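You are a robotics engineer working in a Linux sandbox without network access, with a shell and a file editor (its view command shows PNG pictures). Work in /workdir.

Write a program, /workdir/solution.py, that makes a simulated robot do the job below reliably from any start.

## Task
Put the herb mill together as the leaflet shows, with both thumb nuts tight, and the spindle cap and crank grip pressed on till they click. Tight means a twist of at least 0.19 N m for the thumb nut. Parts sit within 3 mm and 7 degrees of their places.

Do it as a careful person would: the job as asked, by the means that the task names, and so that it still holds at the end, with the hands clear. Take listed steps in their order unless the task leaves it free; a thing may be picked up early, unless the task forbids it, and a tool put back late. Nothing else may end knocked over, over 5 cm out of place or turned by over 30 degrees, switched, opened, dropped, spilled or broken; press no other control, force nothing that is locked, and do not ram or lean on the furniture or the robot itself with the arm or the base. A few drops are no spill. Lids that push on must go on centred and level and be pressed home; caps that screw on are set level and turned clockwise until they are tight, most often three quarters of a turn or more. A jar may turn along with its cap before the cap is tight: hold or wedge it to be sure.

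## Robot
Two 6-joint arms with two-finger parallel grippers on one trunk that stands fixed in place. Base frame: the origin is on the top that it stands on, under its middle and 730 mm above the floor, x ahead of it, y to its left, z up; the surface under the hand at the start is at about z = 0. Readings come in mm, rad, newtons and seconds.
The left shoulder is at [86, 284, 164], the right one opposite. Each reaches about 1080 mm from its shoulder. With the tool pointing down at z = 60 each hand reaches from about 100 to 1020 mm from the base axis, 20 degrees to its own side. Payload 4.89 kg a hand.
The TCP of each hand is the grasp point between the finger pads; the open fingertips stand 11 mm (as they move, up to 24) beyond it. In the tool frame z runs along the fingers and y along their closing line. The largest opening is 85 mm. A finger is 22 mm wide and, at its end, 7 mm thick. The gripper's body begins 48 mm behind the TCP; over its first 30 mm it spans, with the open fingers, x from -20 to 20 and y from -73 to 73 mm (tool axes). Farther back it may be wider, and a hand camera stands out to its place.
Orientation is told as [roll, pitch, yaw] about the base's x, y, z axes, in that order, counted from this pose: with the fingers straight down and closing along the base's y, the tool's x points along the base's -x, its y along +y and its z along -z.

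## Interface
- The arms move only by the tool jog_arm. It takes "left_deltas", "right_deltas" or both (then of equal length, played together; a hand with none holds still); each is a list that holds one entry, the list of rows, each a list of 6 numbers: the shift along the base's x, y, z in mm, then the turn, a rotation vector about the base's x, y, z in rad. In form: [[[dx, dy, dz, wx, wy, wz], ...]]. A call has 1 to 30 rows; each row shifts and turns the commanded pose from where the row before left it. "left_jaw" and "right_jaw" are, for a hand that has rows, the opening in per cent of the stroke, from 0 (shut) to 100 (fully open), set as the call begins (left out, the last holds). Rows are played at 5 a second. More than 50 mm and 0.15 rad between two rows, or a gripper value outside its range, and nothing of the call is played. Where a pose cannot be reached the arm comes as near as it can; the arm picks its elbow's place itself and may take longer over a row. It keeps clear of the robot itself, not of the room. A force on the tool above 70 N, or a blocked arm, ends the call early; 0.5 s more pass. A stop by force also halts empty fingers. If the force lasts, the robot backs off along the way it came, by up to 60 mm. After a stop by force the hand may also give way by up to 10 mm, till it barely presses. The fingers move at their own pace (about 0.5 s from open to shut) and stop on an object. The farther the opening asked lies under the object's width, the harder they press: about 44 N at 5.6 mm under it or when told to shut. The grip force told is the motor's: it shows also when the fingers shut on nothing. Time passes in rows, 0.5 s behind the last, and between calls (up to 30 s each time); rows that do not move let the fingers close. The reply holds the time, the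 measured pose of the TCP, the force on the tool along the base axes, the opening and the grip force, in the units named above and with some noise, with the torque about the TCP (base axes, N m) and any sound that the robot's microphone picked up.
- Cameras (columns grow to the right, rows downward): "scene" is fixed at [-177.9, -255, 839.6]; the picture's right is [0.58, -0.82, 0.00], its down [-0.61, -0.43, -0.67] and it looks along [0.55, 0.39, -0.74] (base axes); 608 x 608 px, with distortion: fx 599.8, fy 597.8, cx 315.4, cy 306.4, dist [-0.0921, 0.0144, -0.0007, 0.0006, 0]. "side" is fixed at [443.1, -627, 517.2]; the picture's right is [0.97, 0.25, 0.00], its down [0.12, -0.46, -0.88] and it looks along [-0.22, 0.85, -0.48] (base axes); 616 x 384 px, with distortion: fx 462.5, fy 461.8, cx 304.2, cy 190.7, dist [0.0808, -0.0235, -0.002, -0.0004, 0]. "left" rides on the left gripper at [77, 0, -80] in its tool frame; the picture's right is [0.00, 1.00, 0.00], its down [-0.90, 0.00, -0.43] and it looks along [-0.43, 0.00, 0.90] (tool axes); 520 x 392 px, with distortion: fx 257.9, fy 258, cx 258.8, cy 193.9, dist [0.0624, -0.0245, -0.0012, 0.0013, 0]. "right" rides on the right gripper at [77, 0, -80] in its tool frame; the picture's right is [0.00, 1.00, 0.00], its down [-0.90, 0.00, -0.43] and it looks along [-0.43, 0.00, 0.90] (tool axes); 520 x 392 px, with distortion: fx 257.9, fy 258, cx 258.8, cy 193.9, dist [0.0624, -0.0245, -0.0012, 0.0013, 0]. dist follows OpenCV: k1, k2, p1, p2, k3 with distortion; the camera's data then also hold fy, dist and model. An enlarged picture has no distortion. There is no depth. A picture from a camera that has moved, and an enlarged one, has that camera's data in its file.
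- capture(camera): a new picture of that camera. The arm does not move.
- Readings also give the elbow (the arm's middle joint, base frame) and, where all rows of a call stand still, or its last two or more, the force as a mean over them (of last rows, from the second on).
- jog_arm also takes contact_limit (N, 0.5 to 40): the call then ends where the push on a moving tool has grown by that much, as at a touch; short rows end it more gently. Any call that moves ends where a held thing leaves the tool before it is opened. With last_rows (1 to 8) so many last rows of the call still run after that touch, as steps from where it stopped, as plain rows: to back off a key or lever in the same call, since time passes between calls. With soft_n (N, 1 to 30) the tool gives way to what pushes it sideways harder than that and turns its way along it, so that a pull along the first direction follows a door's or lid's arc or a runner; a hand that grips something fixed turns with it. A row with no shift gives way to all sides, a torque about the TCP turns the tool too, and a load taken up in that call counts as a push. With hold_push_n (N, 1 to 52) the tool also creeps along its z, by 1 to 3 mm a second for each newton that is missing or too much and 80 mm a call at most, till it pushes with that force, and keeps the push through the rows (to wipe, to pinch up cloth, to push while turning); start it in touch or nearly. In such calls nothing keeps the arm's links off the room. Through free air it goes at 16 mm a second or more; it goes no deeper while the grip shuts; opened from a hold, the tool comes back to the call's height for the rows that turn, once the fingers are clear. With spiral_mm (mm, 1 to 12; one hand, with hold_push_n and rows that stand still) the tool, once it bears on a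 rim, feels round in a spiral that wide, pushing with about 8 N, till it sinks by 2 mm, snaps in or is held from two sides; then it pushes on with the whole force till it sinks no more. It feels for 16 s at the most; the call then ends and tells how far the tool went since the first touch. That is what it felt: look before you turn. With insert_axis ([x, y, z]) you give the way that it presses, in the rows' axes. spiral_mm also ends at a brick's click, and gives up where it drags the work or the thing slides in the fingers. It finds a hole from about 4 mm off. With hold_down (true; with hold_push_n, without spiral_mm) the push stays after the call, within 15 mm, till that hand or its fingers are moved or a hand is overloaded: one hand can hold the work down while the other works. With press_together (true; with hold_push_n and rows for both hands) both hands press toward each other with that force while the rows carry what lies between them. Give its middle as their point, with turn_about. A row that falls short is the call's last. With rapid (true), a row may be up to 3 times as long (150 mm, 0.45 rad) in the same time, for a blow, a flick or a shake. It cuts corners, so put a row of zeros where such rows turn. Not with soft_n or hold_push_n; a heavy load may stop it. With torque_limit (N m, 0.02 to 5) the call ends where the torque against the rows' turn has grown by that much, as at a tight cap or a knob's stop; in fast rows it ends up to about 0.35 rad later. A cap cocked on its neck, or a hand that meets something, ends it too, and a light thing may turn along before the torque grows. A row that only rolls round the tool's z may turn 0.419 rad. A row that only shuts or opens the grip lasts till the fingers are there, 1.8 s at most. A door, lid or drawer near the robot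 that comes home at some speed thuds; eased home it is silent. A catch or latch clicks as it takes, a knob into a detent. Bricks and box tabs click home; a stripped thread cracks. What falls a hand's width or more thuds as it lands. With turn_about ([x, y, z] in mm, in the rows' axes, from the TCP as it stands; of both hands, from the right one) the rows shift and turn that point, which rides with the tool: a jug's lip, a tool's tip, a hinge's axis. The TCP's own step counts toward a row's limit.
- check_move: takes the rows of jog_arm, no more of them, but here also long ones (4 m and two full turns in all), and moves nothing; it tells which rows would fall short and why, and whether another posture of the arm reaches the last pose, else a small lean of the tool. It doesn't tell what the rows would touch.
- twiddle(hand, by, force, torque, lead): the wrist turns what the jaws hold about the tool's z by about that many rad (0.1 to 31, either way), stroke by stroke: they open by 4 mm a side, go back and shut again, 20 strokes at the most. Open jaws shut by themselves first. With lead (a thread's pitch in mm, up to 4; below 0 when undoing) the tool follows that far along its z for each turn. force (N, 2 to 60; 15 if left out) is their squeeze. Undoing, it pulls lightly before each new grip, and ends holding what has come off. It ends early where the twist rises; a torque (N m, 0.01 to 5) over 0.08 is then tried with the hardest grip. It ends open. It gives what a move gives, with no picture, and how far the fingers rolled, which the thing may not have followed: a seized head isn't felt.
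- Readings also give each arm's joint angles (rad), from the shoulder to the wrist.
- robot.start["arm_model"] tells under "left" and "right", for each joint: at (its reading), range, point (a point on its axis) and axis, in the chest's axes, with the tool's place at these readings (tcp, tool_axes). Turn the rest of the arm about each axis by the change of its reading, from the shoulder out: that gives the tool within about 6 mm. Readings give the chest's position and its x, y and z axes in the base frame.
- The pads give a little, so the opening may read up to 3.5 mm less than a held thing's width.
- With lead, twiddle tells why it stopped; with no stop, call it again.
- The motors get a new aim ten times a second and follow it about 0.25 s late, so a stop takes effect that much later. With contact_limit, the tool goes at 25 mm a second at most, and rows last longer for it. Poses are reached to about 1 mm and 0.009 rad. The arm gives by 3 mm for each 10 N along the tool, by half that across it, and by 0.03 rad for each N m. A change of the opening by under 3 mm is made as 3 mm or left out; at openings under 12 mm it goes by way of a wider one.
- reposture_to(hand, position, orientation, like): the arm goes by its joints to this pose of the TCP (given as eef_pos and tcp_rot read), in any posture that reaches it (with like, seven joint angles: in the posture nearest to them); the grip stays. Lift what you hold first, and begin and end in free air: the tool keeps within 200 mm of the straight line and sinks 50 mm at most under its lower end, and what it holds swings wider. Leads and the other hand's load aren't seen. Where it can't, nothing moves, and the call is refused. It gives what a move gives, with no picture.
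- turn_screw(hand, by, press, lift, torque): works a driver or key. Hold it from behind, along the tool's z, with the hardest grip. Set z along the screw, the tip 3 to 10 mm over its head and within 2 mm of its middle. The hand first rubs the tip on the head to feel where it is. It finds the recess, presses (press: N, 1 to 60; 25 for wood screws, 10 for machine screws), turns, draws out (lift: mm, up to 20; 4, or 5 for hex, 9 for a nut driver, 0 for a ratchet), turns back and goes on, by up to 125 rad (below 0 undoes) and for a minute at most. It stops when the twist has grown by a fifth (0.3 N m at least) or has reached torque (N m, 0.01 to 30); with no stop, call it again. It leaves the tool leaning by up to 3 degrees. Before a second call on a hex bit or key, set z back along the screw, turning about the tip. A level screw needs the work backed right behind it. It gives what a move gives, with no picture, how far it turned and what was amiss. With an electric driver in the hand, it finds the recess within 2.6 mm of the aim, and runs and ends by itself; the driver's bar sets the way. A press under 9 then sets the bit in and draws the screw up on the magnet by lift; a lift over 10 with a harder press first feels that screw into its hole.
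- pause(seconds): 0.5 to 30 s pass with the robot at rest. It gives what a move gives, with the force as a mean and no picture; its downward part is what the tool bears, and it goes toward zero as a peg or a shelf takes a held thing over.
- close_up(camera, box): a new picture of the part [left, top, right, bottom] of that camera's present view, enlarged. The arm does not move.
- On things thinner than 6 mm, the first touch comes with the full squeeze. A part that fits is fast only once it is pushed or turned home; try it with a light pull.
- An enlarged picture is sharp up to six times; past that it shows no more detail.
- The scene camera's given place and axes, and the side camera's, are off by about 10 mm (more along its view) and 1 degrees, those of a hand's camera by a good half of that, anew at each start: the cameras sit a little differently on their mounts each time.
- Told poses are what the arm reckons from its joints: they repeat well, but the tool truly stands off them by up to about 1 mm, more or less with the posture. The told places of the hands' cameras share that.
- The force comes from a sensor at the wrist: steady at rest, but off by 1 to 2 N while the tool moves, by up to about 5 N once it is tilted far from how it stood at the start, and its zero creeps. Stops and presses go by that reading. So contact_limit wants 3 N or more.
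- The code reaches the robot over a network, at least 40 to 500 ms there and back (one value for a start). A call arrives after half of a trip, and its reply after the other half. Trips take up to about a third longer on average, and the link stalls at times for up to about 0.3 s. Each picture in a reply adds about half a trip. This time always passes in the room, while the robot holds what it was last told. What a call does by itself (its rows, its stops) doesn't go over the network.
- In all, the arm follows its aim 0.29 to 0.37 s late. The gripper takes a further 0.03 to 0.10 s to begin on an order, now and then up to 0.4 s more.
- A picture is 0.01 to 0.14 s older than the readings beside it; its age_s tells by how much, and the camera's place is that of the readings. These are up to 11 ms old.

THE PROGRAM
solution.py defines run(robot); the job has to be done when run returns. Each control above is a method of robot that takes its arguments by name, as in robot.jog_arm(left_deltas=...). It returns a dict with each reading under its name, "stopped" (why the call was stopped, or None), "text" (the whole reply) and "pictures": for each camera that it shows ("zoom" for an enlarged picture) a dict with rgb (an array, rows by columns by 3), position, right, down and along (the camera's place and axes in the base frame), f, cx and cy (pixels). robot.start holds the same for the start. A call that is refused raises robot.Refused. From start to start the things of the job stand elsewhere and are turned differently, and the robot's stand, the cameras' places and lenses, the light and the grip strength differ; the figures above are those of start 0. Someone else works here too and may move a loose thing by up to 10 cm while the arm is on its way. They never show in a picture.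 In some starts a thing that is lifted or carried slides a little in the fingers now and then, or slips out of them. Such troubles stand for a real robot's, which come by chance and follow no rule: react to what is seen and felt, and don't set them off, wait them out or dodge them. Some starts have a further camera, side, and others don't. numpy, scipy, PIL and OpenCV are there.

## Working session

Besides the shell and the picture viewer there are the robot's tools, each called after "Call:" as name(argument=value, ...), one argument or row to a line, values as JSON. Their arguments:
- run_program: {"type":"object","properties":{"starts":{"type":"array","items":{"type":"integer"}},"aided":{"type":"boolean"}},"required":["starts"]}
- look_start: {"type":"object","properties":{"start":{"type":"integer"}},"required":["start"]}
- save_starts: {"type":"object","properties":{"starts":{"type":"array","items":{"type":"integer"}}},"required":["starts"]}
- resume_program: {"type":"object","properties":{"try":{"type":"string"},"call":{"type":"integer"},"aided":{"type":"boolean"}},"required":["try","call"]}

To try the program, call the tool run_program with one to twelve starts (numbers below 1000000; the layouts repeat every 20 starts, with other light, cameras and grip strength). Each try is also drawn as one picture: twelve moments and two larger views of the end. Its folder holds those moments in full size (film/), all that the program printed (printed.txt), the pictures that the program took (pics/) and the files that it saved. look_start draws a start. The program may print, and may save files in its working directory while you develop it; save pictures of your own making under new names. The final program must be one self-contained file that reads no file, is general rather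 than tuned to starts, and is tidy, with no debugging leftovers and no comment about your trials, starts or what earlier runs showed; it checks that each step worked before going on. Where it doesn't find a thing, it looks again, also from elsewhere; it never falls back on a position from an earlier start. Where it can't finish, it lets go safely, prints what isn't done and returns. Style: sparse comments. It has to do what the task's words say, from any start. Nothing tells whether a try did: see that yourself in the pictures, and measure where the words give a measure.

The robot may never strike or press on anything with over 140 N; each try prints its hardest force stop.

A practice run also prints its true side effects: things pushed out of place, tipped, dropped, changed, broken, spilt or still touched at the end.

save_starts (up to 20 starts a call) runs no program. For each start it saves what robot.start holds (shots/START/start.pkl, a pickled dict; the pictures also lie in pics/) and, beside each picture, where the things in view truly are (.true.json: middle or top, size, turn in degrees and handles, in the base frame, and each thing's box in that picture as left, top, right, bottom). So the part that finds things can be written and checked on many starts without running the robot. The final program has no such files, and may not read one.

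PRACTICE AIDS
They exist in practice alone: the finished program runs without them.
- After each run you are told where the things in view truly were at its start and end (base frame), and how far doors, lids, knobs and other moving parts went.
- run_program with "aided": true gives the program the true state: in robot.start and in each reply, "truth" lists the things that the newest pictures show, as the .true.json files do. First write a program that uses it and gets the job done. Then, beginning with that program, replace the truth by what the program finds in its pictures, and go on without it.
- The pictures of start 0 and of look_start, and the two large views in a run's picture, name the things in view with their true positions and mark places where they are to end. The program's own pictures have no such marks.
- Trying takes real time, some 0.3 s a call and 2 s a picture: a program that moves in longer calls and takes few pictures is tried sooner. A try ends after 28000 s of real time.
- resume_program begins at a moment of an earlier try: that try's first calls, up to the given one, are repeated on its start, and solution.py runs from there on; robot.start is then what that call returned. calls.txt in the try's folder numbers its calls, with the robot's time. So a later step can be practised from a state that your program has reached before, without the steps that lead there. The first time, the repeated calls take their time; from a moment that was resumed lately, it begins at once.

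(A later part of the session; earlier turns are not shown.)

```bash
cd /workdir && cat src/c_vision* src/d_room*
```

```text
# ---------------------------------------------------------------- fitting shapes to pictures


class View:
    """An undistorted picture, its camera's pose, and what may block its sight, the fingers first."""

    def __init__(self, picture, pose, blockers=()):
        self.rgb, self.pose, self.blockers = picture["rgb"], pose, list(blockers)
        self.focal, self.centre = picture["f"], np.array([picture["cx"], picture["cy"]])
        self.size = np.array(self.rgb.shape[1::-1])
        self.image = cv2.GaussianBlur(self.rgb.astype(np.float32), (0, 0), 0.9)
        self.field, self.grain = edge_field(self.image)
        self.blurred = {0: self.field}

    def pixels(self, points):
        local = apply(inv(self.pose), points)
        return local[..., :2] / np.maximum(local[..., 2:], 1.0) * self.focal + self.centre

    def inside(self, pixels, border=3):
        return np.all((pixels > border) & (pixels < self.size - 1 - border), -1)

    def blocked(self, points):
        hidden = np.zeros(len(points), bool)
        for pose, shape in self.blockers:
            hidden |= shape.hides(apply(inv(pose), points), apply(inv(pose), self.pose[:3, 3]))
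        return hidden

    @cached_property
    def clear(self):
        """A mask of the picture that is 0 where the fingers are."""
        pose, fingers = self.blockers[0]
        mask = np.ones(self.rgb.shape[:2], np.float32)
        for *centre, hx, hy, hz, _ in fingers.blocks:
            corners = apply(pose, centre + CORNERS * (hx, hy, hz))
            cv2.fillConvexPoly(mask, cv2.convexHull(self.pixels(corners).astype(np.int32)), 0)
        return mask

    def edges(self, shape, pose):
        points, tangents = shape.outline(apply(inv(pose), self.pose[:3, 3]))
        placed = apply(pose, points)
        seen = self.inside(self.pixels(placed)) & ~self.blocked(placed)
        return points[seen], tangents[seen]

    def trace(self, points, tangents, poses):
        """Pixels and edge directions for a stack of poses."""
        local = inv(self.pose) @ poses
        at = points @ local[..., :3, :3].swapaxes(-1, -2) + local[..., None, :3, 3]
        along = tangents @ local[..., :3, :3].swapaxes(-1, -2)
        ray = at[..., :2] / np.maximum(at[..., 2:], 1.0)
        return ray * self.focal + self.centre, unit(along[..., :2] - ray * along[..., 2:])

    def agreement(self, points, tangents, poses, blur=0):
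        """Per pose and point: 1 where the picture has an edge that runs the same way."""
        if blur not in self.blurred:
            self.blurred[blur] = cv2.GaussianBlur(self.field, (0, 0), blur)
        pixels, along = self.trace(points, tangents, poses)
        at = np.clip(np.rint(pixels), 0, self.size - 1).astype(int)
        field = self.blurred[blur][at[..., 1], at[..., 0]]
        ax, ay = along[..., 0], along[..., 1]
        return (field[..., 0] * (ay * ay - ax * ax) - field[..., 1] * 2 * ax * ay) * self.inside(pixels)

    def nearest_edges(self, points, tangents, pose, reach):
        """Lines (normal, offset) of the picture's edges next to the points, and which were found."""
        pixels, along = self.trace(points, tangents, pose)
        normals = np.c_[-along[:, 1], along[:, 0]]
        steps = np.arange(-reach - 1.0, reach + 1.1, 0.5)
        profile = 0.0
        for aside in (-1.5, 0.0, 1.5):
            at = (pixels + aside * along)[:, None] + normals[:, None] * steps[:, None]
            profile += cv2.remap(self.image, at.astype(np.float32), None, cv2.INTER_LINEAR,
                                 borderMode=cv2.BORDER_REPLICATE) / 3
        slope = norm(profile[:, 2:] - profile[:, :-2])
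        before, peak, after, steps = slope[:, :-2], slope[:, 1:-1], slope[:, 2:], steps[2:-2]
        merit = np.sqrt(peak) * np.exp(-(steps / reach) ** 2)
        merit *= (peak >= after) & (peak > before) & (peak > 0.8 * self.grain)
        best = np.arange(len(points)), merit.argmax(1)
        bend = np.minimum(before[best] - 2 * peak[best] + after[best], -1e-6)
        offsets = steps[best[1]] + 0.25 * (before[best] - after[best]) / bend
        return normals, np.sum(pixels * normals, 1) + offsets, merit[best] > 0


def edge_field(image, grain=None):
    """Edge direction as a doubled angle, with a length that saturates above the picture's grain."""
    gx, gy = (cv2.Sobel(image, cv2.CV_32F, *order, scale=1 / 8) for order in ((1, 0), (0, 1)))
    xx, yy, xy = (gx * gx).sum(2), (gy * gy).sum(2), (gx * gy).sum(2)
    grain = grain or max(2.2 * float(np.sqrt(np.percentile((xx + yy)[::3, ::3], 35))), 1.5)
    return np.dstack([xx - yy, 2 * xy]) / (xx + yy + grain ** 2)[..., None], grain


def nudged(pose, sixes, axes):
    """The pose, shifted (mm) and turned (degrees) along and about the given axes by each row of six."""
    moves = np.tile(np.eye(4), (len(sixes), 1, 1))
    moves[:, :3, :3], moves[:, :3, 3] = rot(np.radians(sixes[:, 3:])), sixes[:, :3]
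    return axes @ moves @ inv(axes) @ pose


def search(shape, views, guess, spans, axes):
    """Coarse-to-fine search for the best-matching poses within the spans (mm and degrees)."""
    sights = [(view, *view.edges(shape, guess)) for view in views]
    sights = [(view, p[::1 + len(p) // 260], t[::1 + len(p) // 260]) for view, p, t in sights if len(p)]
    if not sights:
        return np.zeros((1, 6))
    probes = nudged(guess, np.r_[np.zeros((1, 6)), np.eye(6)], axes)
    traces = [view.trace(p, t, probes)[0] for view, p, t in sights]
    gain = np.max([norm(trace[1:] - trace[0]).mean(1) for trace in traces], 0) + 1e-6
    cell = 2
    while np.prod(2 * np.rint(spans * gain / cell) + 1) > 5000:
        cell *= 2
    counts = np.rint(spans * gain / cell)
    grid = np.stack(np.meshgrid(*[np.arange(-n, n + 1) for n in counts]), -1).reshape(-1, 6) * cell / gain
    around = np.stack(np.meshgrid(*[[-1, 0, 1] if span else [0] for span in spans]), -1).reshape(-1, 6)
    while True:
        poses = nudged(guess, grid, axes)
        score = sum(view.agreement(p, t, poses, 0.55 * cell if cell > 1 else 0).sum(1) for view, p, t in sights)
        best = []
        for index in np.argsort(-score)[:400]:
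            if all(np.abs((grid[index] - other) * gain).max() > 1.5 * cell for other in best):
                best.append(grid[index])
                if len(best) == (3 if cell == 1 else min(24, 2500 // len(around))):
                    break
        if cell == 1:
            return np.array(best)
        cell //= 2
        grid = (np.array(best)[:, None] + around * cell / gain).reshape(-1, 6)
        grid = grid[np.all(np.abs(grid) <= spans + 2 * cell / gain, 1)]


def refine(shape, views, guess, six, sigmas, axes):
    """Robust least squares on the nearest edges; sigmas say how far each freedom may stray."""
    free = np.flatnonzero(sigmas)
    six = six.copy()
    for reach in (3.0, 2.5, 2.0, 2.0):
        pose, sights = nudged(guess, six[None], axes)[0], []
        for view in views:
            points, tangents = view.edges(shape, pose)
            if len(points):
                normals, offsets, found = view.nearest_edges(points, tangents, pose, reach)
                sights.append((view, points[found], tangents[found], normals[found], offsets[found]))
        for _ in range(3 if sights else 0):
            poses = nudged(guess, np.r_[[six], six + 0.01 * np.eye(6)[free]], axes)
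            errors = np.hstack([np.sum(view.trace(p, t, poses)[0] * n, -1) - d for view, p, t, n, d in sights])
            slopes, weights = (errors[1:] - errors[0]) / 0.01, 0.3 / (1 + (errors[0] * 3 / reach) ** 2)
            prior = sigmas[free] ** -2.0
            six[free] -= np.linalg.solve((slopes * weights) @ slopes.T + np.diag(prior),
                                         (slopes * weights) @ errors[0] + prior * six[free])
    return nudged(guess, six[None], axes)[0]


def match(shape, views, pose):
    """How well the pictures bear out the shape at this pose: about 0 for not at all, 1 at best."""
    scores = np.concatenate([view.agreement(*view.edges(shape, pose), pose) for view in views])
    return float(scores.sum() / max(len(scores), 25))


def locate(shape, views, guess, spans, sigmas=None, axes=None):
    """The best pose near the guess, and its match."""
    spans, axes = np.array(spans, float), guess if axes is None else axes
    sigmas = spans if sigmas is None else np.array(sigmas, float)
    poses = [refine(shape, views, guess, six, sigmas, axes) for six in search(shape, views, guess, spans, axes)]
    scores = [match(shape, views, pose) for pose in poses]
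    return poses[int(np.argmax(scores))], max(scores)


# ---------------------------------------------------------------- the room and what the arms must avoid

UPPER_ARM, FOREARM, WRIST_OFFSET, WRIST_LINK, TOOL_LENGTH = 425.0, 392.0, 134.0, 100.0, 242.0


class Thing:
    def __init__(self, kind, pose, known=True):
        self.kind, self.shape, self.pose = kind, SHAPES[kind], pose
        self.known, self.fitted = known, False

    def gaps(self, points):
        blocks = np.array(self.shape.blocks)
        out = np.abs(apply(inv(self.pose), points)[:, None] - blocks[:, :3]) - blocks[:, 3:6]
        aside = norm(np.maximum(out[..., :2], 0)) + np.minimum(out[..., :2].max(-1), 0) - blocks[:, 6]
        both = np.stack([aside, out[..., 2]], -1)
        return (norm(np.maximum(both, 0)) + np.minimum(both.max(-1), 0)).min(1)


def string(start, end, radius, count):
    """Spheres in a row; start and end may be stacks of points."""
    share = np.linspace(0, 1, count)[:, None]
    centres = np.asarray(start, float)[..., None, :] * (1 - share) + np.asarray(end, float)[..., None, :] * share
    return np.concatenate([centres, np.full((*centres.shape[:-1], 1), radius)], -1)


def gaps_between(balls, others):
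    apart = np.sum(balls[..., :3] ** 2, -1)[..., None] + np.sum(others[..., :3] ** 2, -1)[..., None, :]
    apart -= 2 * balls[..., :3] @ others[..., :3].swapaxes(-1, -2)
    return (np.sqrt(np.maximum(apart, 0)) - balls[..., 3:] - others[..., None, :, 3]).min((-1, -2))


def placed(poses, balls):
    centres = balls[:, :3] @ poses[..., :3, :3].swapaxes(-1, -2) + poses[..., None, :3, 3]
    return np.concatenate([centres, np.broadcast_to(balls[:, 3:], (*centres.shape[:-1], 1))], -1)


def lowest(balls):
    return (balls[..., 2] - balls[..., 3]).min(-1)


def hand_balls(opening):
    tip, face = fingertip(opening), opening / 2
    balls = [(0, 0, -100, 41), (0, 0, -130, 42), (79, 0, -88, 23), (52, 0, -104, 20), (-44, 0, -94, 23),
             (-44, 0, -118, 23)]
    for side in (-1, 1):
        for x in (-1, 1):
            balls += [(6 * x, side * (face + 3.3), tip - 5.5, 5), (6 * x, side * (face + 4), tip - 15, 6),
                      (5 * x, side * (face + 6), tip - 27, 8), (11 * x, side * (face + 9), tip - 45, 9),
                      (11 * x, side * (face / 2 + 11), tip / 2 - 61, 9)]
        knuckle, elbow = np.array([0, side * (face + 24), tip - 50]), np.array([0, side * 59, -66 - face / 2])
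        balls += [(*knuckle, 11), (*(knuckle + elbow) / 2, 12), (*elbow, 13), (0, side * 30, -82, 20)]
    return np.array(balls, float)


MOUNTING, POLE = Thing("mount", np.eye(4)), string((-10, 0, 130), (-270, 0, 850), 30, 28)


class Room:
    def __init__(self):
        self.left_wall, self.far_wall, self.leaflet, self.things = None, None, None, []

    def fixed_gaps(self, balls):
        """Distances of spheres from the walls, the leaflet and the trunk, least for each pose."""
        centres, radii = balls[..., :3], balls[..., 3]
        x, y, z = np.moveaxis(apply(inv(self.leaflet), centres), -1, 0)
        face = np.maximum(z * np.cos(LEAFLET_LEAN) - x * np.sin(LEAFLET_LEAN), z - LEAFLET_TOP)
        beside = np.abs(y) - LEAFLET_HALF
        gaps = np.min([np.where((face > 0) & (beside > 0), np.hypot(face, beside), np.maximum(face, beside)),
                       self.left_wall - centres[..., 1], self.far_wall - centres[..., 0]], 0)
        near = norm(centres - (0, 0, 80)) < 220
        gaps[near] = np.minimum(gaps[near], MOUNTING.gaps(centres[near]))
        return np.minimum((gaps - radii).min(-1), gaps_between(balls, POLE))

    def thing_gaps(self, balls, skip=()):
        gaps = np.full(balls.shape[:-1], 100.0)
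        low = balls[..., 2] - balls[..., 3] < 230
        for thing in self.things:
            near = low & (norm(balls[..., :2] - thing.pose[:2, 3]) < 160 + balls[..., 3])
            if thing.known and thing not in skip and near.any():
                gaps[near] = np.minimum(gaps[near], thing.gaps(balls[near][:, :3]) - balls[near][:, 3])
        return gaps.min(-1)

    @contextmanager
    def supposing(self, things):
        """Plans for a while as if these were the things on the table."""
        actual, self.things = self.things, things
        try:
            yield
        finally:
            self.things = actual


class Arm:
    """Closed-form kinematics; the left arm is worked as the mirror image of the right one."""

    def __init__(self, shoulder):
        self.shoulder = np.array(shoulder, float)
        self.mirror = np.array([1, -np.sign(shoulder[1]), 1])

    def solve(self, poses):
        """For a stack of tool poses: link spheres, slack to the limits (mm), and the unwrapped yaw."""
        tool_x, tool_z = poses[:, :3, 0] * self.mirror, poses[:, :3, 2] * self.mirror
        wrist = (poses[:, :3, 3] - self.shoulder) * self.mirror - TOOL_LENGTH * tool_z
        radius = np.maximum(norm(wrist[:, :2]), WRIST_OFFSET)
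        swing = np.arctan2(wrist[:, 1], wrist[:, 0]) - np.arcsin(WRIST_OFFSET / radius)
        out = np.c_[np.cos(swing), np.sin(swing), 0 * swing]
        side = np.cross(EZ, out)
        link = unit(np.cross(tool_z, side))
        knee = wrist - WRIST_LINK * link - WRIST_OFFSET * side
        ahead, span = np.sum(knee * out, 1), norm(knee)
        lean = np.arctan2(ahead, knee[:, 2]) - np.arccos(
            np.clip((UPPER_ARM ** 2 + span ** 2 - FOREARM ** 2) / (2 * UPPER_ARM * span), -1, 1))
        elbow = UPPER_ARM * (np.sin(lean)[:, None] * out + np.cos(lean)[:, None] * EZ)
        roll = np.arctan2(np.sum(np.cross(tool_x, link) * tool_z, 1), -np.sum(tool_x * link, 1))
        origin = 0 * wrist
        links = np.concatenate([
            string(origin - 130 * EZ, origin, 66, 4), string(60 * side, 150 * side, 66, 3),
            string(138 * side + 0.15 * elbow, 138 * side + elbow, 52, 9),
            string(elbow + 150 * side, elbow + 10 * side, 64, 4),
            string(elbow + 7 * side, knee + 7 * side, 44, 10), string(knee - 18 * side, knee + 134 * side, 50, 4),
            string(wrist - 120 * link, wrist, 46, 3), string(wrist - 25 * tool_z, wrist + 75 * tool_z, 48, 3)], 1)
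        slack = np.min([radius - 165, 805 - span, span - 150, 500 * (2.95 - np.abs(roll)), 500 * (lean + 1.5),
                        gaps_between(links[:, -6:], links[:, :14])], 0)
        links[..., :3] = links[..., :3] * self.mirror + self.shoulder
        return links, slack, np.degrees(swing - roll) * self.mirror[1]


def tool_pose(position, yaw, pitch=0.0):
    """Fingers down; a positive pitch leans the hand away from its camera's side."""
    return frame(position) @ turn(yaw) @ turn(pitch, EY) @ frame(matrix=DOWN)
```

```bash
cd /workdir && cat src/e_hand* src/f_survey*
```

```text
# ---------------------------------------------------------------- moving a hand and looking with it

FLIP = frame(matrix=DOWN)
MOUNT = shift(77, 0, -80) @ turn(-25.51, EY) @ turn(90)
PICTURE, STROKE, PALM = np.array([520.0, 392.0]), 85.0, 48.0
CRUISE = 55.0


class Failed(Exception):
    """A step did not work."""


def told_pose(picture):
    axes = np.c_[picture["right"], picture["down"], picture["along"]]
    return frame(picture["position"], Rotation.from_matrix(axes).as_matrix())


def rows_between(poses):
    return [np.r_[b[:3, 3] - a[:3, 3], rotvec(b @ inv(a))].tolist() for a, b in zip(poses, poses[1:])]


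def camera_at(position, yaw, pitch=0.0):
    """The tool pose that puts the hand's camera at this position."""
    return tool_pose(position, yaw, pitch) @ shift(*-MOUNT[:3, 3])


def around(shape, pose, margin):
    """Points that enclose the shape at the pose, with a margin."""
    points = apply(pose, shape.points[::3])
    return (points[:, None] + margin * np.r_[np.eye(3), -np.eye(3)]).reshape(-1, 3)


class Hand:
    def __init__(self, robot, side, room):
        self.robot, self.side, self.room, self.other = robot, side, room, None
        self.arm = Arm(np.add(robot.start["arm_model"][side]["point"][0], robot.start["chest position"]))
        self.lens = robot.start["pictures"][side]
        self.mount, self.bias = MOUNT, np.zeros(3)
        self.load, self.grasp, self.grip = None, None, None
        self.read(robot.start)
        self.aim, self.rests = self.pose, 3

    def read(self, reply):
        self.reply = reply
        self.pose = frame(reply[self.side + "_eef_pos"],
                          Rotation.from_euler("xyz", reply[self.side + "_tcp_rot"]).as_matrix() @ DOWN)
        self.opening = float(np.clip(reply[self.side + "_gripper_width"], 0, STROKE))
        if self.load:
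            self.load.pose = self.pose @ self.grasp

    @property
    def yaw(self):
        return yaw_of(self.aim @ FLIP)

    @property
    def carried(self):
        return (self.load, self.grasp) if self.load else None

    def lose_aim(self):
        self.aim, self.rests = self.pose, 0

    def play(self, poses, opening=None, **options):
        """Runs through the poses, one row each; returns why it stopped early, if it did."""
        if opening is not None:
            options[self.side + "_jaw"] = float(np.clip(100 * opening / STROKE, 0, 100))
        for first in range(0, len(poses), 30):
            stretch = [self.aim, *poses[first:first + 30]]
            self.read(self.robot.jog_arm(**{self.side + "_deltas": [rows_between(stretch)]}, **options))
            self.aim, stopped = stretch[-1], self.reply["stopped"]
            if stopped and "row's line" in stopped:
                way = unit(self.aim[:3, 3] - stretch[0][:3, 3])
                self.aim = shift(*way * (way @ (self.pose - self.aim)[:3, 3])) @ self.aim
            elif stopped or "hold_push_n" in options or "out of reach" in self.reply["text"]:
                self.lose_aim()
            if self.load and (self.opening < self.grip.width - 4.5 or "left the tool" in (stopped or "")):
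                part, self.load = self.load, None
                part.known = False
                raise Failed(f"the {part.kind} slipped out of the fingers")
            if stopped:
                return stopped
        return None

    def rest(self):
        """In free air the tool scatters about its commanded pose, so the mean of its stops tells that pose."""
        self.rests += 1
        gain = max(1 / self.rests, 0.15)
        self.aim = frame(self.aim[:3, 3] + gain * (self.pose - self.aim)[:3, 3],
                         rot(gain * rotvec(self.pose @ inv(self.aim))) @ self.aim[:3, :3])

    def line(self, start, end, step=35.0):
        """Poses after start up to end, turning the way that the wrist's range allows."""
        first, last = yaw_of(start @ FLIP), yaw_of(end @ FLIP)
        swing = wrap(last - first)
        swing += 360 * np.round((np.diff(self.arm.solve(np.array([start, end]))[2])[0] - swing) / 360)
        lean, way = rotvec(turn(-last) @ end @ inv(start) @ turn(first)), end[:3, 3] - start[:3, 3]
        count = int(np.ceil(max(norm(way) / step, (np.radians(abs(swing)) + norm(lean)) / 0.14, 1)))
        share = np.arange(1, count + 1)[:, None] / count
        poses = np.tile(np.eye(4), (count, 1, 1))
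        poses[:, :3, :3] = rot(np.radians(first + share * swing) * EZ) @ rot(share * lean)
        poses[:, :3, :3] = poses[:, :3, :3] @ (turn(-first) @ start)[:3, :3]
        poses[:, :3, 3] = start[:3, 3] + share * way
        return poses

    def move(self, pose, step=35.0, still=0, opening=None, **options):
        return self.play([*self.line(self.aim, pose, step), *[pose] * still], opening, **options)

    def set_opening(self, opening):
        self.play([self.aim] * 2, opening)

    def let_go(self, extra=12.0):
        self.load = None
        self.set_opening(self.opening + extra)

    def balls(self):
        return np.r_[self.arm.solve(self.pose[None])[0][0], placed(self.pose, hand_balls(self.opening))]

    def slack(self, poses, opening, load=None, skip=(), margin=12.0):
        """Per pose, the mm to spare over the arm's limits and the margins kept from everything."""
        poses = np.array(poses)
        links, limits, _ = self.arm.solve(poses)
        hand = placed(poses, hand_balls(opening))
        gaps = [limits, gaps_between(hand, links[:, :30]) - 5, 100 * (lowest(hand) + 1),
                self.room.thing_gaps(links[:, 4:], skip) - 4]
        if load:
            hand = np.concatenate([hand, placed(poses @ load[1], load[0].shape.balls)], 1)
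            skip = (*skip, load[0])
        moving = np.concatenate([links[:, 4:], hand], 1)
        gaps += [self.room.fixed_gaps(moving) - 6, gaps_between(moving, self.other.balls()) - 15,
                 gaps_between(hand, links[:, :4]) - 12, self.room.thing_gaps(hand, skip) - margin]
        return np.min(gaps, 0)

    def route(self, start, goal, opening, load=None):
        """The lowest free way up, across and down; None if there is none."""
        ends = self.slack([start, goal], opening, load, margin=0)
        if ends[1] < 0:
            return None
        inward = -np.sign(self.arm.shoulder[1])
        hubs = [None] + [self.arm.shoulder[:2] + (x, inward * y) for x, y in ((290, 220), (220, 380), (340, 90))]
        below = np.r_[hand_balls(opening), placed(load[1], load[0].shape.balls)] if load else hand_balls(opening)
        level = max(start[2, 3], goal[2, 3])
        if norm((goal - start)[:2, 3]) > 100:
            level = max(level, CRUISE + start[2, 3] - lowest(placed(start, below)))
        for rise in (0, 25, 55, 90, 140, 200):
            above = [raised(pose, level + rise - pose[2, 3]) for pose in (start, goal)]
            upright = np.r_[self.line(start, above[0], 25), self.line(above[1], goal, 25)]
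            if self.slack(upright, opening, load, margin=0).min() < min(ends[0], 0) - 1:
                continue
            for hub in hubs:
                corners = list(above)
                if hub is not None:
                    halfway = self.arm.solve(np.array(above))[2].mean()
                    corners.insert(1, tool_pose((*hub, level + rise), halfway))
                across = np.concatenate([[above[0]], *[self.line(a, b) for a, b in zip(corners, corners[1:])]])
                spare = self.slack(across, opening, load)
                smooth = np.abs(np.diff(self.arm.solve(across)[2])).max() < 60
                if smooth and spare[1:].min() >= min(spare[0], 0) and spare[0] >= min(ends[0], 0) * (rise > 100):
                    corners = [start, *corners, goal]
                    legs = [[*self.line(a, b), b] for a, b in zip(corners, corners[1:]) if np.abs(a - b).max() > 1e-3]
                    return [pose for leg in legs for pose in leg] or [goal]
        return None

    def way_to(self, goal, opening, beyond=()):
        """A route from here that the robot itself also accepts, the poses beyond it included."""
        path = self.route(self.aim, goal, opening, self.carried)
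        if path:
            coarse = [self.aim, *path[::-(1 + len(path) // 27)][::-1], *beyond]
            if "fall short" not in self.robot.check_move(**{self.side + "_deltas": [rows_between(coarse)]})["text"]:
                return path
        return None

    def follow(self, path, opening=None):
        stopped = self.play([*path, path[-1]], opening)
        if stopped or norm((self.pose - path[-1])[:3, 3]) > 8:
            self.lose_aim()
            raise Failed(f"the {self.side} hand did not get through")
        self.rest()

    def travel(self, poses, opening=None):
        """Travels to the first of the poses that has room about it and a free way to it; returns its index."""
        width, tries = self.opening if opening is None else opening, 0
        for first in range(0, len(poses), 40):
            for index in first + np.flatnonzero(self.slack(poses[first:first + 40], width, self.carried, margin=2) > 0):
                path, tries = self.way_to(poses[index], width), tries + 1
                if path:
                    self.follow(path, opening)
                    return index
                if tries == 40:
                    break
        raise Failed(f"the {self.side} hand has no free way")

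    def settle(self, goal):
        """Comes to a pose in free air as closely as the joints' steps allow."""
        for _ in range(3):
            if self.rests > 2 and norm((self.pose - goal)[:3, 3]) < 0.65 and norm(rotvec(self.pose @ inv(goal))) < 0.006:
                break
            self.move(goal, 12.0, still=1)
            self.rest()

    def rise(self, least=0.0):
        """Goes straight up until hand and load are clear of everything on the table."""
        heights = np.arange(least, 160, 8.0)
        poses = np.array([raised(self.aim, height) for height in heights])
        balls = placed(poses, hand_balls(self.opening))
        if self.load:
            balls = np.concatenate([balls, placed(poses @ self.grasp, self.load.shape.balls)], 1)
        clear = (self.room.thing_gaps(balls, (self.load,)) > 6) & (lowest(balls) > 20)
        if self.move(poses[np.argmax(clear) if clear.any() else -1], 15.0, still=1):
            raise Failed(f"the {self.side} hand is held back")
        self.rest()

    def zoom(self, box):
        return self.robot.close_up(camera=self.side, box=[float(edge) for edge in box])["pictures"]["zoom"]

    def calibrate(self):
        """Finds how the camera truly sits on the hand, from where it sees the open finger pads."""
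        self.play([self.aim] * 3, STROKE)
        picture = self.zoom((90, 190, 430, 392))
        pads, quality = locate(pads_shape(85.2), [View(picture, MOUNT)], np.eye(4), [12, 12, 12, 0, 0, 0],
                               [12, 12, 12, 2, 2, 2])
        self.mount = inv(pads) @ MOUNT
        self.bias = self.pose[:3, 3] - (told_pose(picture) @ inv(MOUNT))[:3, 3]
        return quality

    def view(self, box, skip=()):
        """An enlarged view; all known things but the skipped ones may block it."""
        picture = self.zoom(box)
        tool = shift(*self.bias) @ told_pose(picture) @ inv(MOUNT)
        blockers = [(thing.pose, thing.shape) for thing in self.room.things if thing.known and thing not in skip]
        return View(picture, tool @ self.mount, [(tool, fingers_shape(self.opening)), *blockers])

    def panorama(self):
        """The whole field of view in four enlarged, overlapping views."""
        return [self.view(np.r_[PICTURE * (x, y), PICTURE * (x + 0.54, y + 0.54)]) for x in (0, 0.46) for y in (0, 0.46)]

    def pixels(self, pose, points):
        local = apply(inv(pose @ self.mount), points)
        return local[:, :2] / np.maximum(local[:, 2:], 1) * self.lens["f"] + (self.lens["cx"], self.lens["cy"])

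    def look(self, points, skip=()):
        """An enlarged view that takes in the points."""
        pixels = self.pixels(self.pose, points)
        half = PICTURE * np.clip((np.ptp(pixels, axis=0) / PICTURE).max(), 1 / 6, 1) / 2
        middle = np.clip((pixels.min(0) + pixels.max(0)) / 2, half, PICTURE - half)
        return self.view(np.r_[middle - half, middle + half], skip)

    def go_and_see(self, points, distance, slant=0.0, yaw=None, insist=1.0):
        """Takes the camera to where it sees the points, as near to the distance, slant and yaw as may be."""
        yaw = self.yaw if yaw is None else yaw
        top = np.r_[(points.min(0) + points.max(0))[:2] / 2, points[:, 2].max()]
        points, options = points[::1 + len(points) // 60], []
        for further, lean, pitch, swing in product((0, 45, 110), (0, 0.25, 0.5), (0, 20, 35), range(-180, 180, 20)):
            eye = top + (distance + further) * (EZ - (slant + lean) * turn(yaw + swing)[:3, 0])
            pose = camera_at(eye, yaw + swing, pitch)
            pixels = self.pixels(pose, points)
            unseen = np.any((pixels < 8) | (pixels > PICTURE - 8), 1)
            unseen |= (pixels[:, 1] > 250) & (np.abs(pixels[:, 0] - 260) > 95)
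            options.append((further / 60 + 3 * lean + pitch / 40 + insist * abs(swing) / 150 + 12 * unseen.mean(), pose))
        self.travel([pose for _, pose in sorted(options, key=lambda option: option[0])], None if self.load else STROKE)
        self.play([self.aim])


# ---------------------------------------------------------------- finding things

SYMMETRY = {"housing": 360, "stand": 90, "spindle": 90, "drawer": 360, "hopper": 180, "crank": 360, "packet": 180}


class Look(NamedTuple):
    rim: float      # height of the clearest rim
    period: int     # turn after which that rim repeats; 0 if it is round
    count: int
    sure: float     # match that leaves no doubt in a view of the whole table
    least: float    # match that a close view must reach


LOOKS = {"housing": Look(66, 180, 1, 0.55, 0.5), "hopper": Look(42, 180, 1, 0.55, 0.5),
         "ring": Look(30, 0, 1, 0.7, 0.55), "crank": Look(11.9, 0, 1, 0.74, 0.55),
         "drawer": Look(31, 180, 1, 0.71, 0.55), "stand": Look(30, 90, 1, 0.69, 0.5),
         "packet": Look(20, 180, 3, 0.86, 0.86), "nut": Look(22, 0, 2, 0.74, 0.45), "cone": Look(20, 0, 1, 0.72, 0.4),
         "cap": Look(12, 0, 1, 0.76, 0.5), "spring": Look(10.5, 0, 1, 0.8, 0.35), "grip": Look(29, 0, 1, 0.65, 0.3)}


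def overhead(view, height, low, high):
    """The picture as a map (1 mm a pixel) of the level plane at that height, and where the map is valid."""
    lens = np.array([[view.focal, 0, view.centre[0]], [0, view.focal, view.centre[1]], [0, 0, 1]])
    warp = lens @ (inv(view.pose) @ shift(*low, height))[:3, [0, 1, 3]]
    size, flags = tuple(np.subtract(high, low).astype(int)), cv2.INTER_LINEAR | cv2.WARP_INVERSE_MAP
    return (cv2.warpPerspective(view.image, warp, size, flags=flags, borderMode=cv2.BORDER_REPLICATE),
            cv2.warpPerspective(view.clear, warp, size, flags=flags) > 0.9)


def table_ends(view):
    """How far the wooden top is seen to reach, ahead and to the left."""
    image, valid = overhead(view, 0.0, (0, 0), (1000, 1000))
    warmth = np.clip(100 * np.log((image[..., 0] + 6) / (image[..., 2] + 6)) + 50, 0, 255).astype(np.uint8)
    level = cv2.threshold(warmth[valid], 0, 255, cv2.THRESH_OTSU)[0]
    wood = cv2.morphologyEx((valid & (warmth > level)).astype(np.uint8), cv2.MORPH_OPEN, np.ones((17, 17)))
    _, labels, sizes, _ = cv2.connectedComponentsWithStats(wood)
    ys, xs = np.nonzero(labels == 1 + np.argmax(sizes[1:, cv2.CC_STAT_AREA]))
    return float(np.sort(xs)[-400]), float(np.sort(ys)[-1000])


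def find_leaflet(views, far_wall):
    shape = leaflet_shape()
    fits = [locate(shape, views, flat(far_wall - 200, y), [70, 90, 0, 0, 0, 10], [70, 90, 8, 0, 1, 10])
            for y in (-80, 80, 240)]
    pose, quality = max(fits, key=lambda fit: fit[1])
    return flat(*pose[:2, 3], yaw_of(pose)), quality


def edge_map(views, height, low, high):
    """The views' edges laid on one level plane; only edges at that height coincide."""
    sums = np.zeros((*np.subtract(high, low).astype(int)[::-1], 3), np.float32)
    for view in views:
        image, valid = overhead(view, height, low, high)
        x, y, width, depth = cv2.boundingRect(valid.astype(np.uint8))
        part = np.s_[y:y + depth, x:x + width]
        if min(width, depth) > 3:
            sums[part] += np.dstack([edge_field(image[part], view.grain)[0], valid[part]]) * valid[part][..., None]
    return cv2.GaussianBlur(sums[..., :2] / np.maximum(sums[..., 2:], 1), (0, 0), 0.8)


def sightings(kind, views, low, high):
    """Places and poses at which the rim of this kind of thing seems to show, the likeliest first."""
    height, period, points, tangents = *LOOKS[kind][:2], SHAPES[kind].points, SHAPES[kind].tangents
    rim = (np.abs(points[:, 2] - height) < 0.25) & ((period > 0) | (np.abs(np.sum(points * tangents, 1)) < 1e-6))
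    points, tangents = points[rim], tangents[rim]
    middle = np.round((points.min(0) + points.max(0)) / 2 * (1, 1, 0))
    cell = 2 if period else 1
    field = cv2.resize(edge_map(views, height, low, high), None, fx=1 / cell, fy=1 / cell, interpolation=cv2.INTER_AREA)
    half = int(norm((points - middle)[:, :2]).max() / cell) + 2
    yaws, scores = np.arange(0, period or 1, 4), []
    for yaw in yaws:
        at, along = np.rint(apply(turn(yaw), points - middle) / cell).astype(int) + half, apply(turn(yaw), tangents)
        kernel = np.zeros((2, 2 * half + 1, 2 * half + 1), np.float32)
        kernel[:, at[:, 1], at[:, 0]] = along[:, 1] ** 2 - along[:, 0] ** 2, -2 * along[:, 0] * along[:, 1]
        scores.append(sum(cv2.filter2D(field[..., k], -1, kernel[k], borderType=cv2.BORDER_CONSTANT) for k in (0, 1)))
    best = np.max(scores, 0)
    rows, columns = np.nonzero((best > 0) & (best >= cv2.dilate(best, np.ones((15, 15)))))
    for index in np.argsort(-best[rows, columns])[:300]:
        row, column = rows[index], columns[index]
        place, yaw = np.add(low, (cell * column, cell * row)), yaws[np.argmax([s[row, column] for s in scores])]
        yield place, [flat(*place, yaw + more) @ shift(*-middle) for more in range(0, SYMMETRY.get(kind, 1), 180)]


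def candidates(kind, views, low, high, is_free):
    """Fits (pose, quality) of the kind in free places of the table, the best first."""
    fits, spans = [], [6, 6, 0, 0, 0, 4] if LOOKS[kind].period else [3, 3, 0, 0, 0, 100 * (kind in SYMMETRY)]
    for place, guesses in sightings(kind, views, low, high):
        near = [view for view in views if view.inside(view.pixels((*place, 10)), -120)]
        if near and is_free(place):
            fits.append(max((locate(SHAPES[kind], near, pose, spans) for pose in guesses), key=lambda fit: fit[1]))
        if len(fits) == LOOKS[kind].count + 3:
            break
    return sorted(fits, key=lambda fit: -fit[1])
```

```bash
cd /workdir && cat src/g_bench*
```

```text
# ---------------------------------------------------------------- finding, picking and moving parts

ANY_YAW, ACROSS, ALONG = range(0, 360, 15), (90, 270), (0, 180)
PITCHES = (0, 15, -15, 25, -25, 35, -35, 45, -45)


class Grip(NamedTuple):
    point: tuple    # where the fingertips end, in the part's frame
    width: float
    yaws: tuple     # the hand's yaws in that frame


# The first grip of a kind is the one to fit it with; the others serve to bring it into the open.
GRIPS = {
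    "housing": [Grip((0, 0, 61.5), 18, (0, 30, 150, 180, 210, 330))],
    "drawer": [Grip((0, y, 10), 55.4, ACROSS) for y in (13, 40, 66)],
    "spindle": [Grip((0, 0, 68), 8, ANY_YAW)],
    "spring": [Grip((0, 0, 2), 14.8, ANY_YAW)],
    "cone": [Grip((0, 0, 2), 31.3, ANY_YAW)],
    "ring": [Grip((0, 0, 16), 50, ANY_YAW)],
    "hopper": [Grip((0, 0, 20), 60, ANY_YAW)],
    "nut": [Grip((0, 0, 4), 24.7, ANY_YAW)],
    "crank": [Grip((0, 0, 2), 21.5, ALONG), Grip((35, 0, 1), 13.6, ALONG), Grip((PIN_X, 0, 6.5), 6, ANY_YAW)],
    "cap": [Grip((0, 0, 3), 20, ANY_YAW)],
    "grip": [Grip((0, 0, 10), 26, ANY_YAW)],
}


class Pick(NamedTuple):
    grip: Grip
    pose: np.ndarray
    hover: np.ndarray
    opening: float


def grip_pose(part_pose, grip, yaw, pitch=0.0):
    pose = part_pose @ tool_pose(np.add(grip.point, 6 * EZ), yaw, pitch) @ shift(z=6 - fingertip(grip.width))
    dip = apply(part_pose, grip.point)[2] - 0.5 - lowest(placed(pose, hand_balls(grip.width)))
    return raised(pose, max(dip - (grip.point[2] > 8) * 5, 0) if pitch else 0)


def level(pose):
    return flat(*pose[:2, 3], yaw_of(pose), pose[2, 3])


class Bench:
    """The table with its loose parts, and the left hand that works there; the right one stands aside."""

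    def __init__(self, robot):
        self.robot, self.room, self.table, self.reserved = robot, Room(), 0.5, []
        self.hand, self.idle = Hand(robot, "left", self.room), Hand(robot, "right", self.room)
        self.hand.other, self.idle.other = self.idle, self.hand
        self.room.things = [Thing(kind, np.eye(4), False) for kind in LOOKS for _ in range(LOOKS[kind].count)]
        self.room.things.append(Thing("spindle", np.eye(4), False))
        self.housing, self.stand, self.spindle = (self.all(kind)[0] for kind in ("housing", "stand", "spindle"))

    def all(self, kind):
        return [thing for thing in self.room.things if thing.kind == kind]

    def measure_room(self):
        room, hands = self.room, (self.hand, self.idle)
        for _ in range(3):
            clear = min(hand.calibrate() for hand in hands) > 0.6
            views = [hand.view((0, 0, *PICTURE)) for hand in hands]
            room.far_wall, room.left_wall = table_ends(views[0])
            room.leaflet, quality = find_leaflet(views, room.far_wall)
            if clear and quality > 0.35:
                return self.idle.travel([tool_pose(self.idle.arm.shoulder + (x, -30, 180), 0) for x in (440, 380)])
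            for hand in hands:
                hand.move(shift(-30, 0, 30) @ hand.aim, still=2)
        raise Failed("the cameras do not show the room clearly")

    def overview(self, x, y, height):
        self.hand.travel([camera_at((x + dx, y + dy, height), yaw, pitch) for dx, dy in ((0, 0), (40, -40), (-60, 0))
                          for pitch in (25, 0) for yaw in (-90, -45, 90, 45, 0, -135, 135)], STROKE)
        self.hand.play([self.hand.aim] * 2)
        return self.hand.panorama()

    def survey(self, x=330.0):
        """Looks over the whole table for everything whose place is not known."""
        views = [view for y in np.linspace(self.room.left_wall - 210, -170, 4) for view in self.overview(x, y, 390)]
        for thing in self.room.things:
            if not thing.known and thing.kind in LOOKS:
                self.identify(thing, views, (-20, -330), (self.room.far_wall, self.room.left_wall))

    def is_free(self, place):
        spot = np.array([[[*place, 8, 5]]])
        bases = min(norm(place - hand.arm.shoulder[:2]) for hand in (self.hand, self.idle))
        return min(self.room.fixed_gaps(spot)[0], self.room.thing_gaps(spot)[0], bases - 95) > 0

    def identify(self, thing, views, low, high):
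        """Takes the best sighting of the thing if it is beyond doubt, or else looks closely at the likely ones."""
        look = LOOKS[thing.kind]
        for pose, quality in candidates(thing.kind, views, low, high, self.is_free)[:3]:
            thing.pose = raised(pose, self.table)
            thing.known = quality > look.sure
            if not thing.known and thing.kind != "packet" and quality > 0.3:
                try:
                    self.see(thing, wary=True)
                except Failed:
                    continue
            if thing.known:
                for view in views:
                    view.blockers.append((thing.pose, thing.shape))
                if thing is self.stand and not self.spindle.fitted:
                    self.spindle.pose, self.spindle.known = raised(thing.pose, SPINDLE_IN_STAND), True
                return

    def see(self, thing, yaw=None, span=6.0, wary=False):
        """Looks at the thing from close above and corrects its pose; tells whether it is there."""
        points = around(thing.shape, thing.pose, span + 2)
        thing.known = True
        self.hand.go_and_see(points, 110 + np.ptp(points[:, :2], axis=0).max() / 2, yaw=yaw)
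        view = self.hand.look(points, skip=(thing,))
        swing = span * (thing.kind in SYMMETRY)
        pose, quality = locate(thing.shape, [view], thing.pose, [span, span, 0, 0, 0, swing],
                               [span, span, 0.4, 0, 0, swing])
        thing.known = quality > LOOKS[thing.kind].least
        if wary and thing.kind not in SYMMETRY:
            rivals = [locate(SHAPES[kind], [view], pose, [3, 3, 0, 0, 0, 0])[1] for kind in ("nut", "cap", "cone")
                      if kind != thing.kind]
            thing.known &= quality > max(rivals)
        if thing.known:
            thing.pose = pose
        return thing.known

    def find(self, thing, yaw=None):
        """Measures where the thing stands; if it has gone, searches first nearby and then everywhere."""
        if thing is self.spindle and not thing.fitted and thing.known:
            self.find(self.stand, yaw)
            thing.pose = raised(self.stand.pose, SPINDLE_IN_STAND)
            return
        if thing.known and self.see(thing, yaw):
            return
        last = thing.pose[:2, 3].round()
        self.identify(thing, self.overview(*last, 300), last - 190, last + 190)
        for x in (330.0, 250.0):
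            if thing.known and self.see(thing, yaw):
                return
            self.survey(x)
        if not (thing.known and self.see(thing, yaw)):
            raise Failed(f"the {thing.kind} is nowhere to be seen")

    def picks(self, part, grips, pitches, accept=None):
        """The ways to take the part that have room, the easiest first."""
        hand, found = self.hand, []
        for grip, pitch, spare in product(grips, pitches, (16, 9)):
            opening = min(grip.width + (8 if part is self.housing else spare), STROKE)
            poses = np.array([grip_pose(part.pose, grip, yaw, pitch) for yaw in grip.yaws])
            above = 12 + (0 if part is self.housing else part.shape.height - grip.point[2])
            slack = np.min([hand.slack(raised(poses, height), opening, skip=(part,), margin=3)
                            for height in (0, above, max(above, 45))], 0)
            for pose, room in zip(poses, slack):
                effort = abs(pitch) / 2.5 + abs(wrap(yaw_of(pose @ FLIP) - hand.yaw)) / 40 + 3 * grips.index(grip)
                if room > 0:
                    found.append((effort - min(room, 15) - spare / 2, Pick(grip, pose, raised(pose, above), opening)))
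        picks = (pick for _, pick in sorted(found, key=lambda entry: entry[0]))
        return filter(accept, picks) if accept else picks

    def take(self, part, picks):
        """Grips the part in the first of these ways that the arm can get to."""
        hand = self.hand
        for pick in islice(picks, 25):
            path = hand.way_to(pick.hover, pick.opening, [pick.pose])
            if path:
                break
        else:
            raise Failed(f"there is no way to grip the {part.kind}")
        hand.follow(path, pick.opening)
        view = hand.look(around(part.shape, part.pose, 5), skip=(part,))
        if locate(part.shape, [view], part.pose, [3, 3, 0, 0, 0, 2 * (part.kind in SYMMETRY)])[1] < 0.25:
            part.known = False
            raise Failed(f"the {part.kind} is no longer where it was")
        if hand.move(pick.pose, 6.0, contact_limit=7) and norm((hand.pose - pick.pose)[:3, 3]) > 2:
            raise Failed(f"the fingers met something on their way to the {part.kind}")
        hand.settle(pick.pose)
        hand.set_opening(0)
        if not -4 < hand.opening - pick.grip.width < 2.5:
            hand.set_opening(pick.opening)
            raise Failed(f"the fingers did not close on the {part.kind}")
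        hand.grasp = inv(hand.pose) @ part.pose
        hand.grasp[1, 3] -= apply(hand.grasp, pick.grip.point)[1]
        hand.load, hand.grip = part, pick.grip

    def lift(self, part, picks):
        self.take(part, picks)
        self.hand.rise(40)
        self.check_hold()

    def check_hold(self):
        """Measures how the load sits in the fingers; one that hangs askew is set down to be taken afresh."""
        hand, part = self.hand, self.hand.load
        view = hand.look(around(part.shape, part.pose, 7), skip=(part,))
        tool = view.blockers[0][0]
        guess = tool @ hand.grasp
        axes = flat(*apply(guess, hand.grip.point)[:2], yaw_of(tool @ FLIP), apply(guess, hand.grip.point)[2] + 6)
        play, swing = 2.0 * (part is not self.spindle), 1.5 * (part.kind in ("drawer", "hopper", "crank"))
        pose, quality = locate(part.shape, [view], guess, [play, 0, 0, 0, 0, swing],
                               [play, play / 2, 0.4, 0, 0, swing], axes)
        slid, better = locate(part.shape, [view], raised(guess, -10), [play, 0, 13, 0, 7 * play, 0],
                              [play, play / 2, 13, 0, 7 * play, swing], axes)
        if better > quality + 0.12:
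            pose, quality = slid, better
        hand.grasp = inv(tool) @ pose
        part.pose = hand.pose @ hand.grasp
        if part is not self.spindle and (quality < 0.25 or tilt_of(part.pose) > 2.5):
            self.set_down()
            raise Failed(f"the {part.kind} has shifted in the fingers")

    def set_down(self, accept=None):
        """Stands the load on a free spot of the table, out of the way of the work."""
        hand, part, room = self.hand, self.hand.load, self.room
        spots = np.array([flat(x, y, yaw, self.table) for x in range(200, 520, 30) for y in range(-130, 400, 30)
                          for yaw in range(0, 360, 45)])
        with room.supposing(room.things + self.reserved):
            balls = placed(spots, part.shape.balls[::3])
            clear = np.minimum(room.thing_gaps(balls, (part,)), room.fixed_gaps(balls))
        effort = 0.04 * (norm(spots[:, :2, 3] - (340, 110)) + norm(spots[:, :2, 3] - part.pose[:2, 3]))
        effort += [abs(wrap(yaw_of(spot) - yaw_of(part.pose))) / 40 for spot in spots]
        order = np.argsort(effort - np.minimum(clear, 55))
        spots = spots[order[clear[order] > 15]]
        spots = spots[hand.slack(spots @ inv(hand.grasp), hand.opening + 12, hand.carried, margin=5) > 0]
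        spots = list(islice(filter(accept, spots), 6))
        goal = spots[hand.travel([raised(spot, 25) @ inv(hand.grasp) for spot in spots])] @ inv(hand.grasp)
        hand.move(raised(goal, -3), 3.0, contact_limit=4)
        hand.let_go()
        part.pose = flat(*part.pose[:2, 3], yaw_of(part.pose), self.table)
        hand.rise(30)
```

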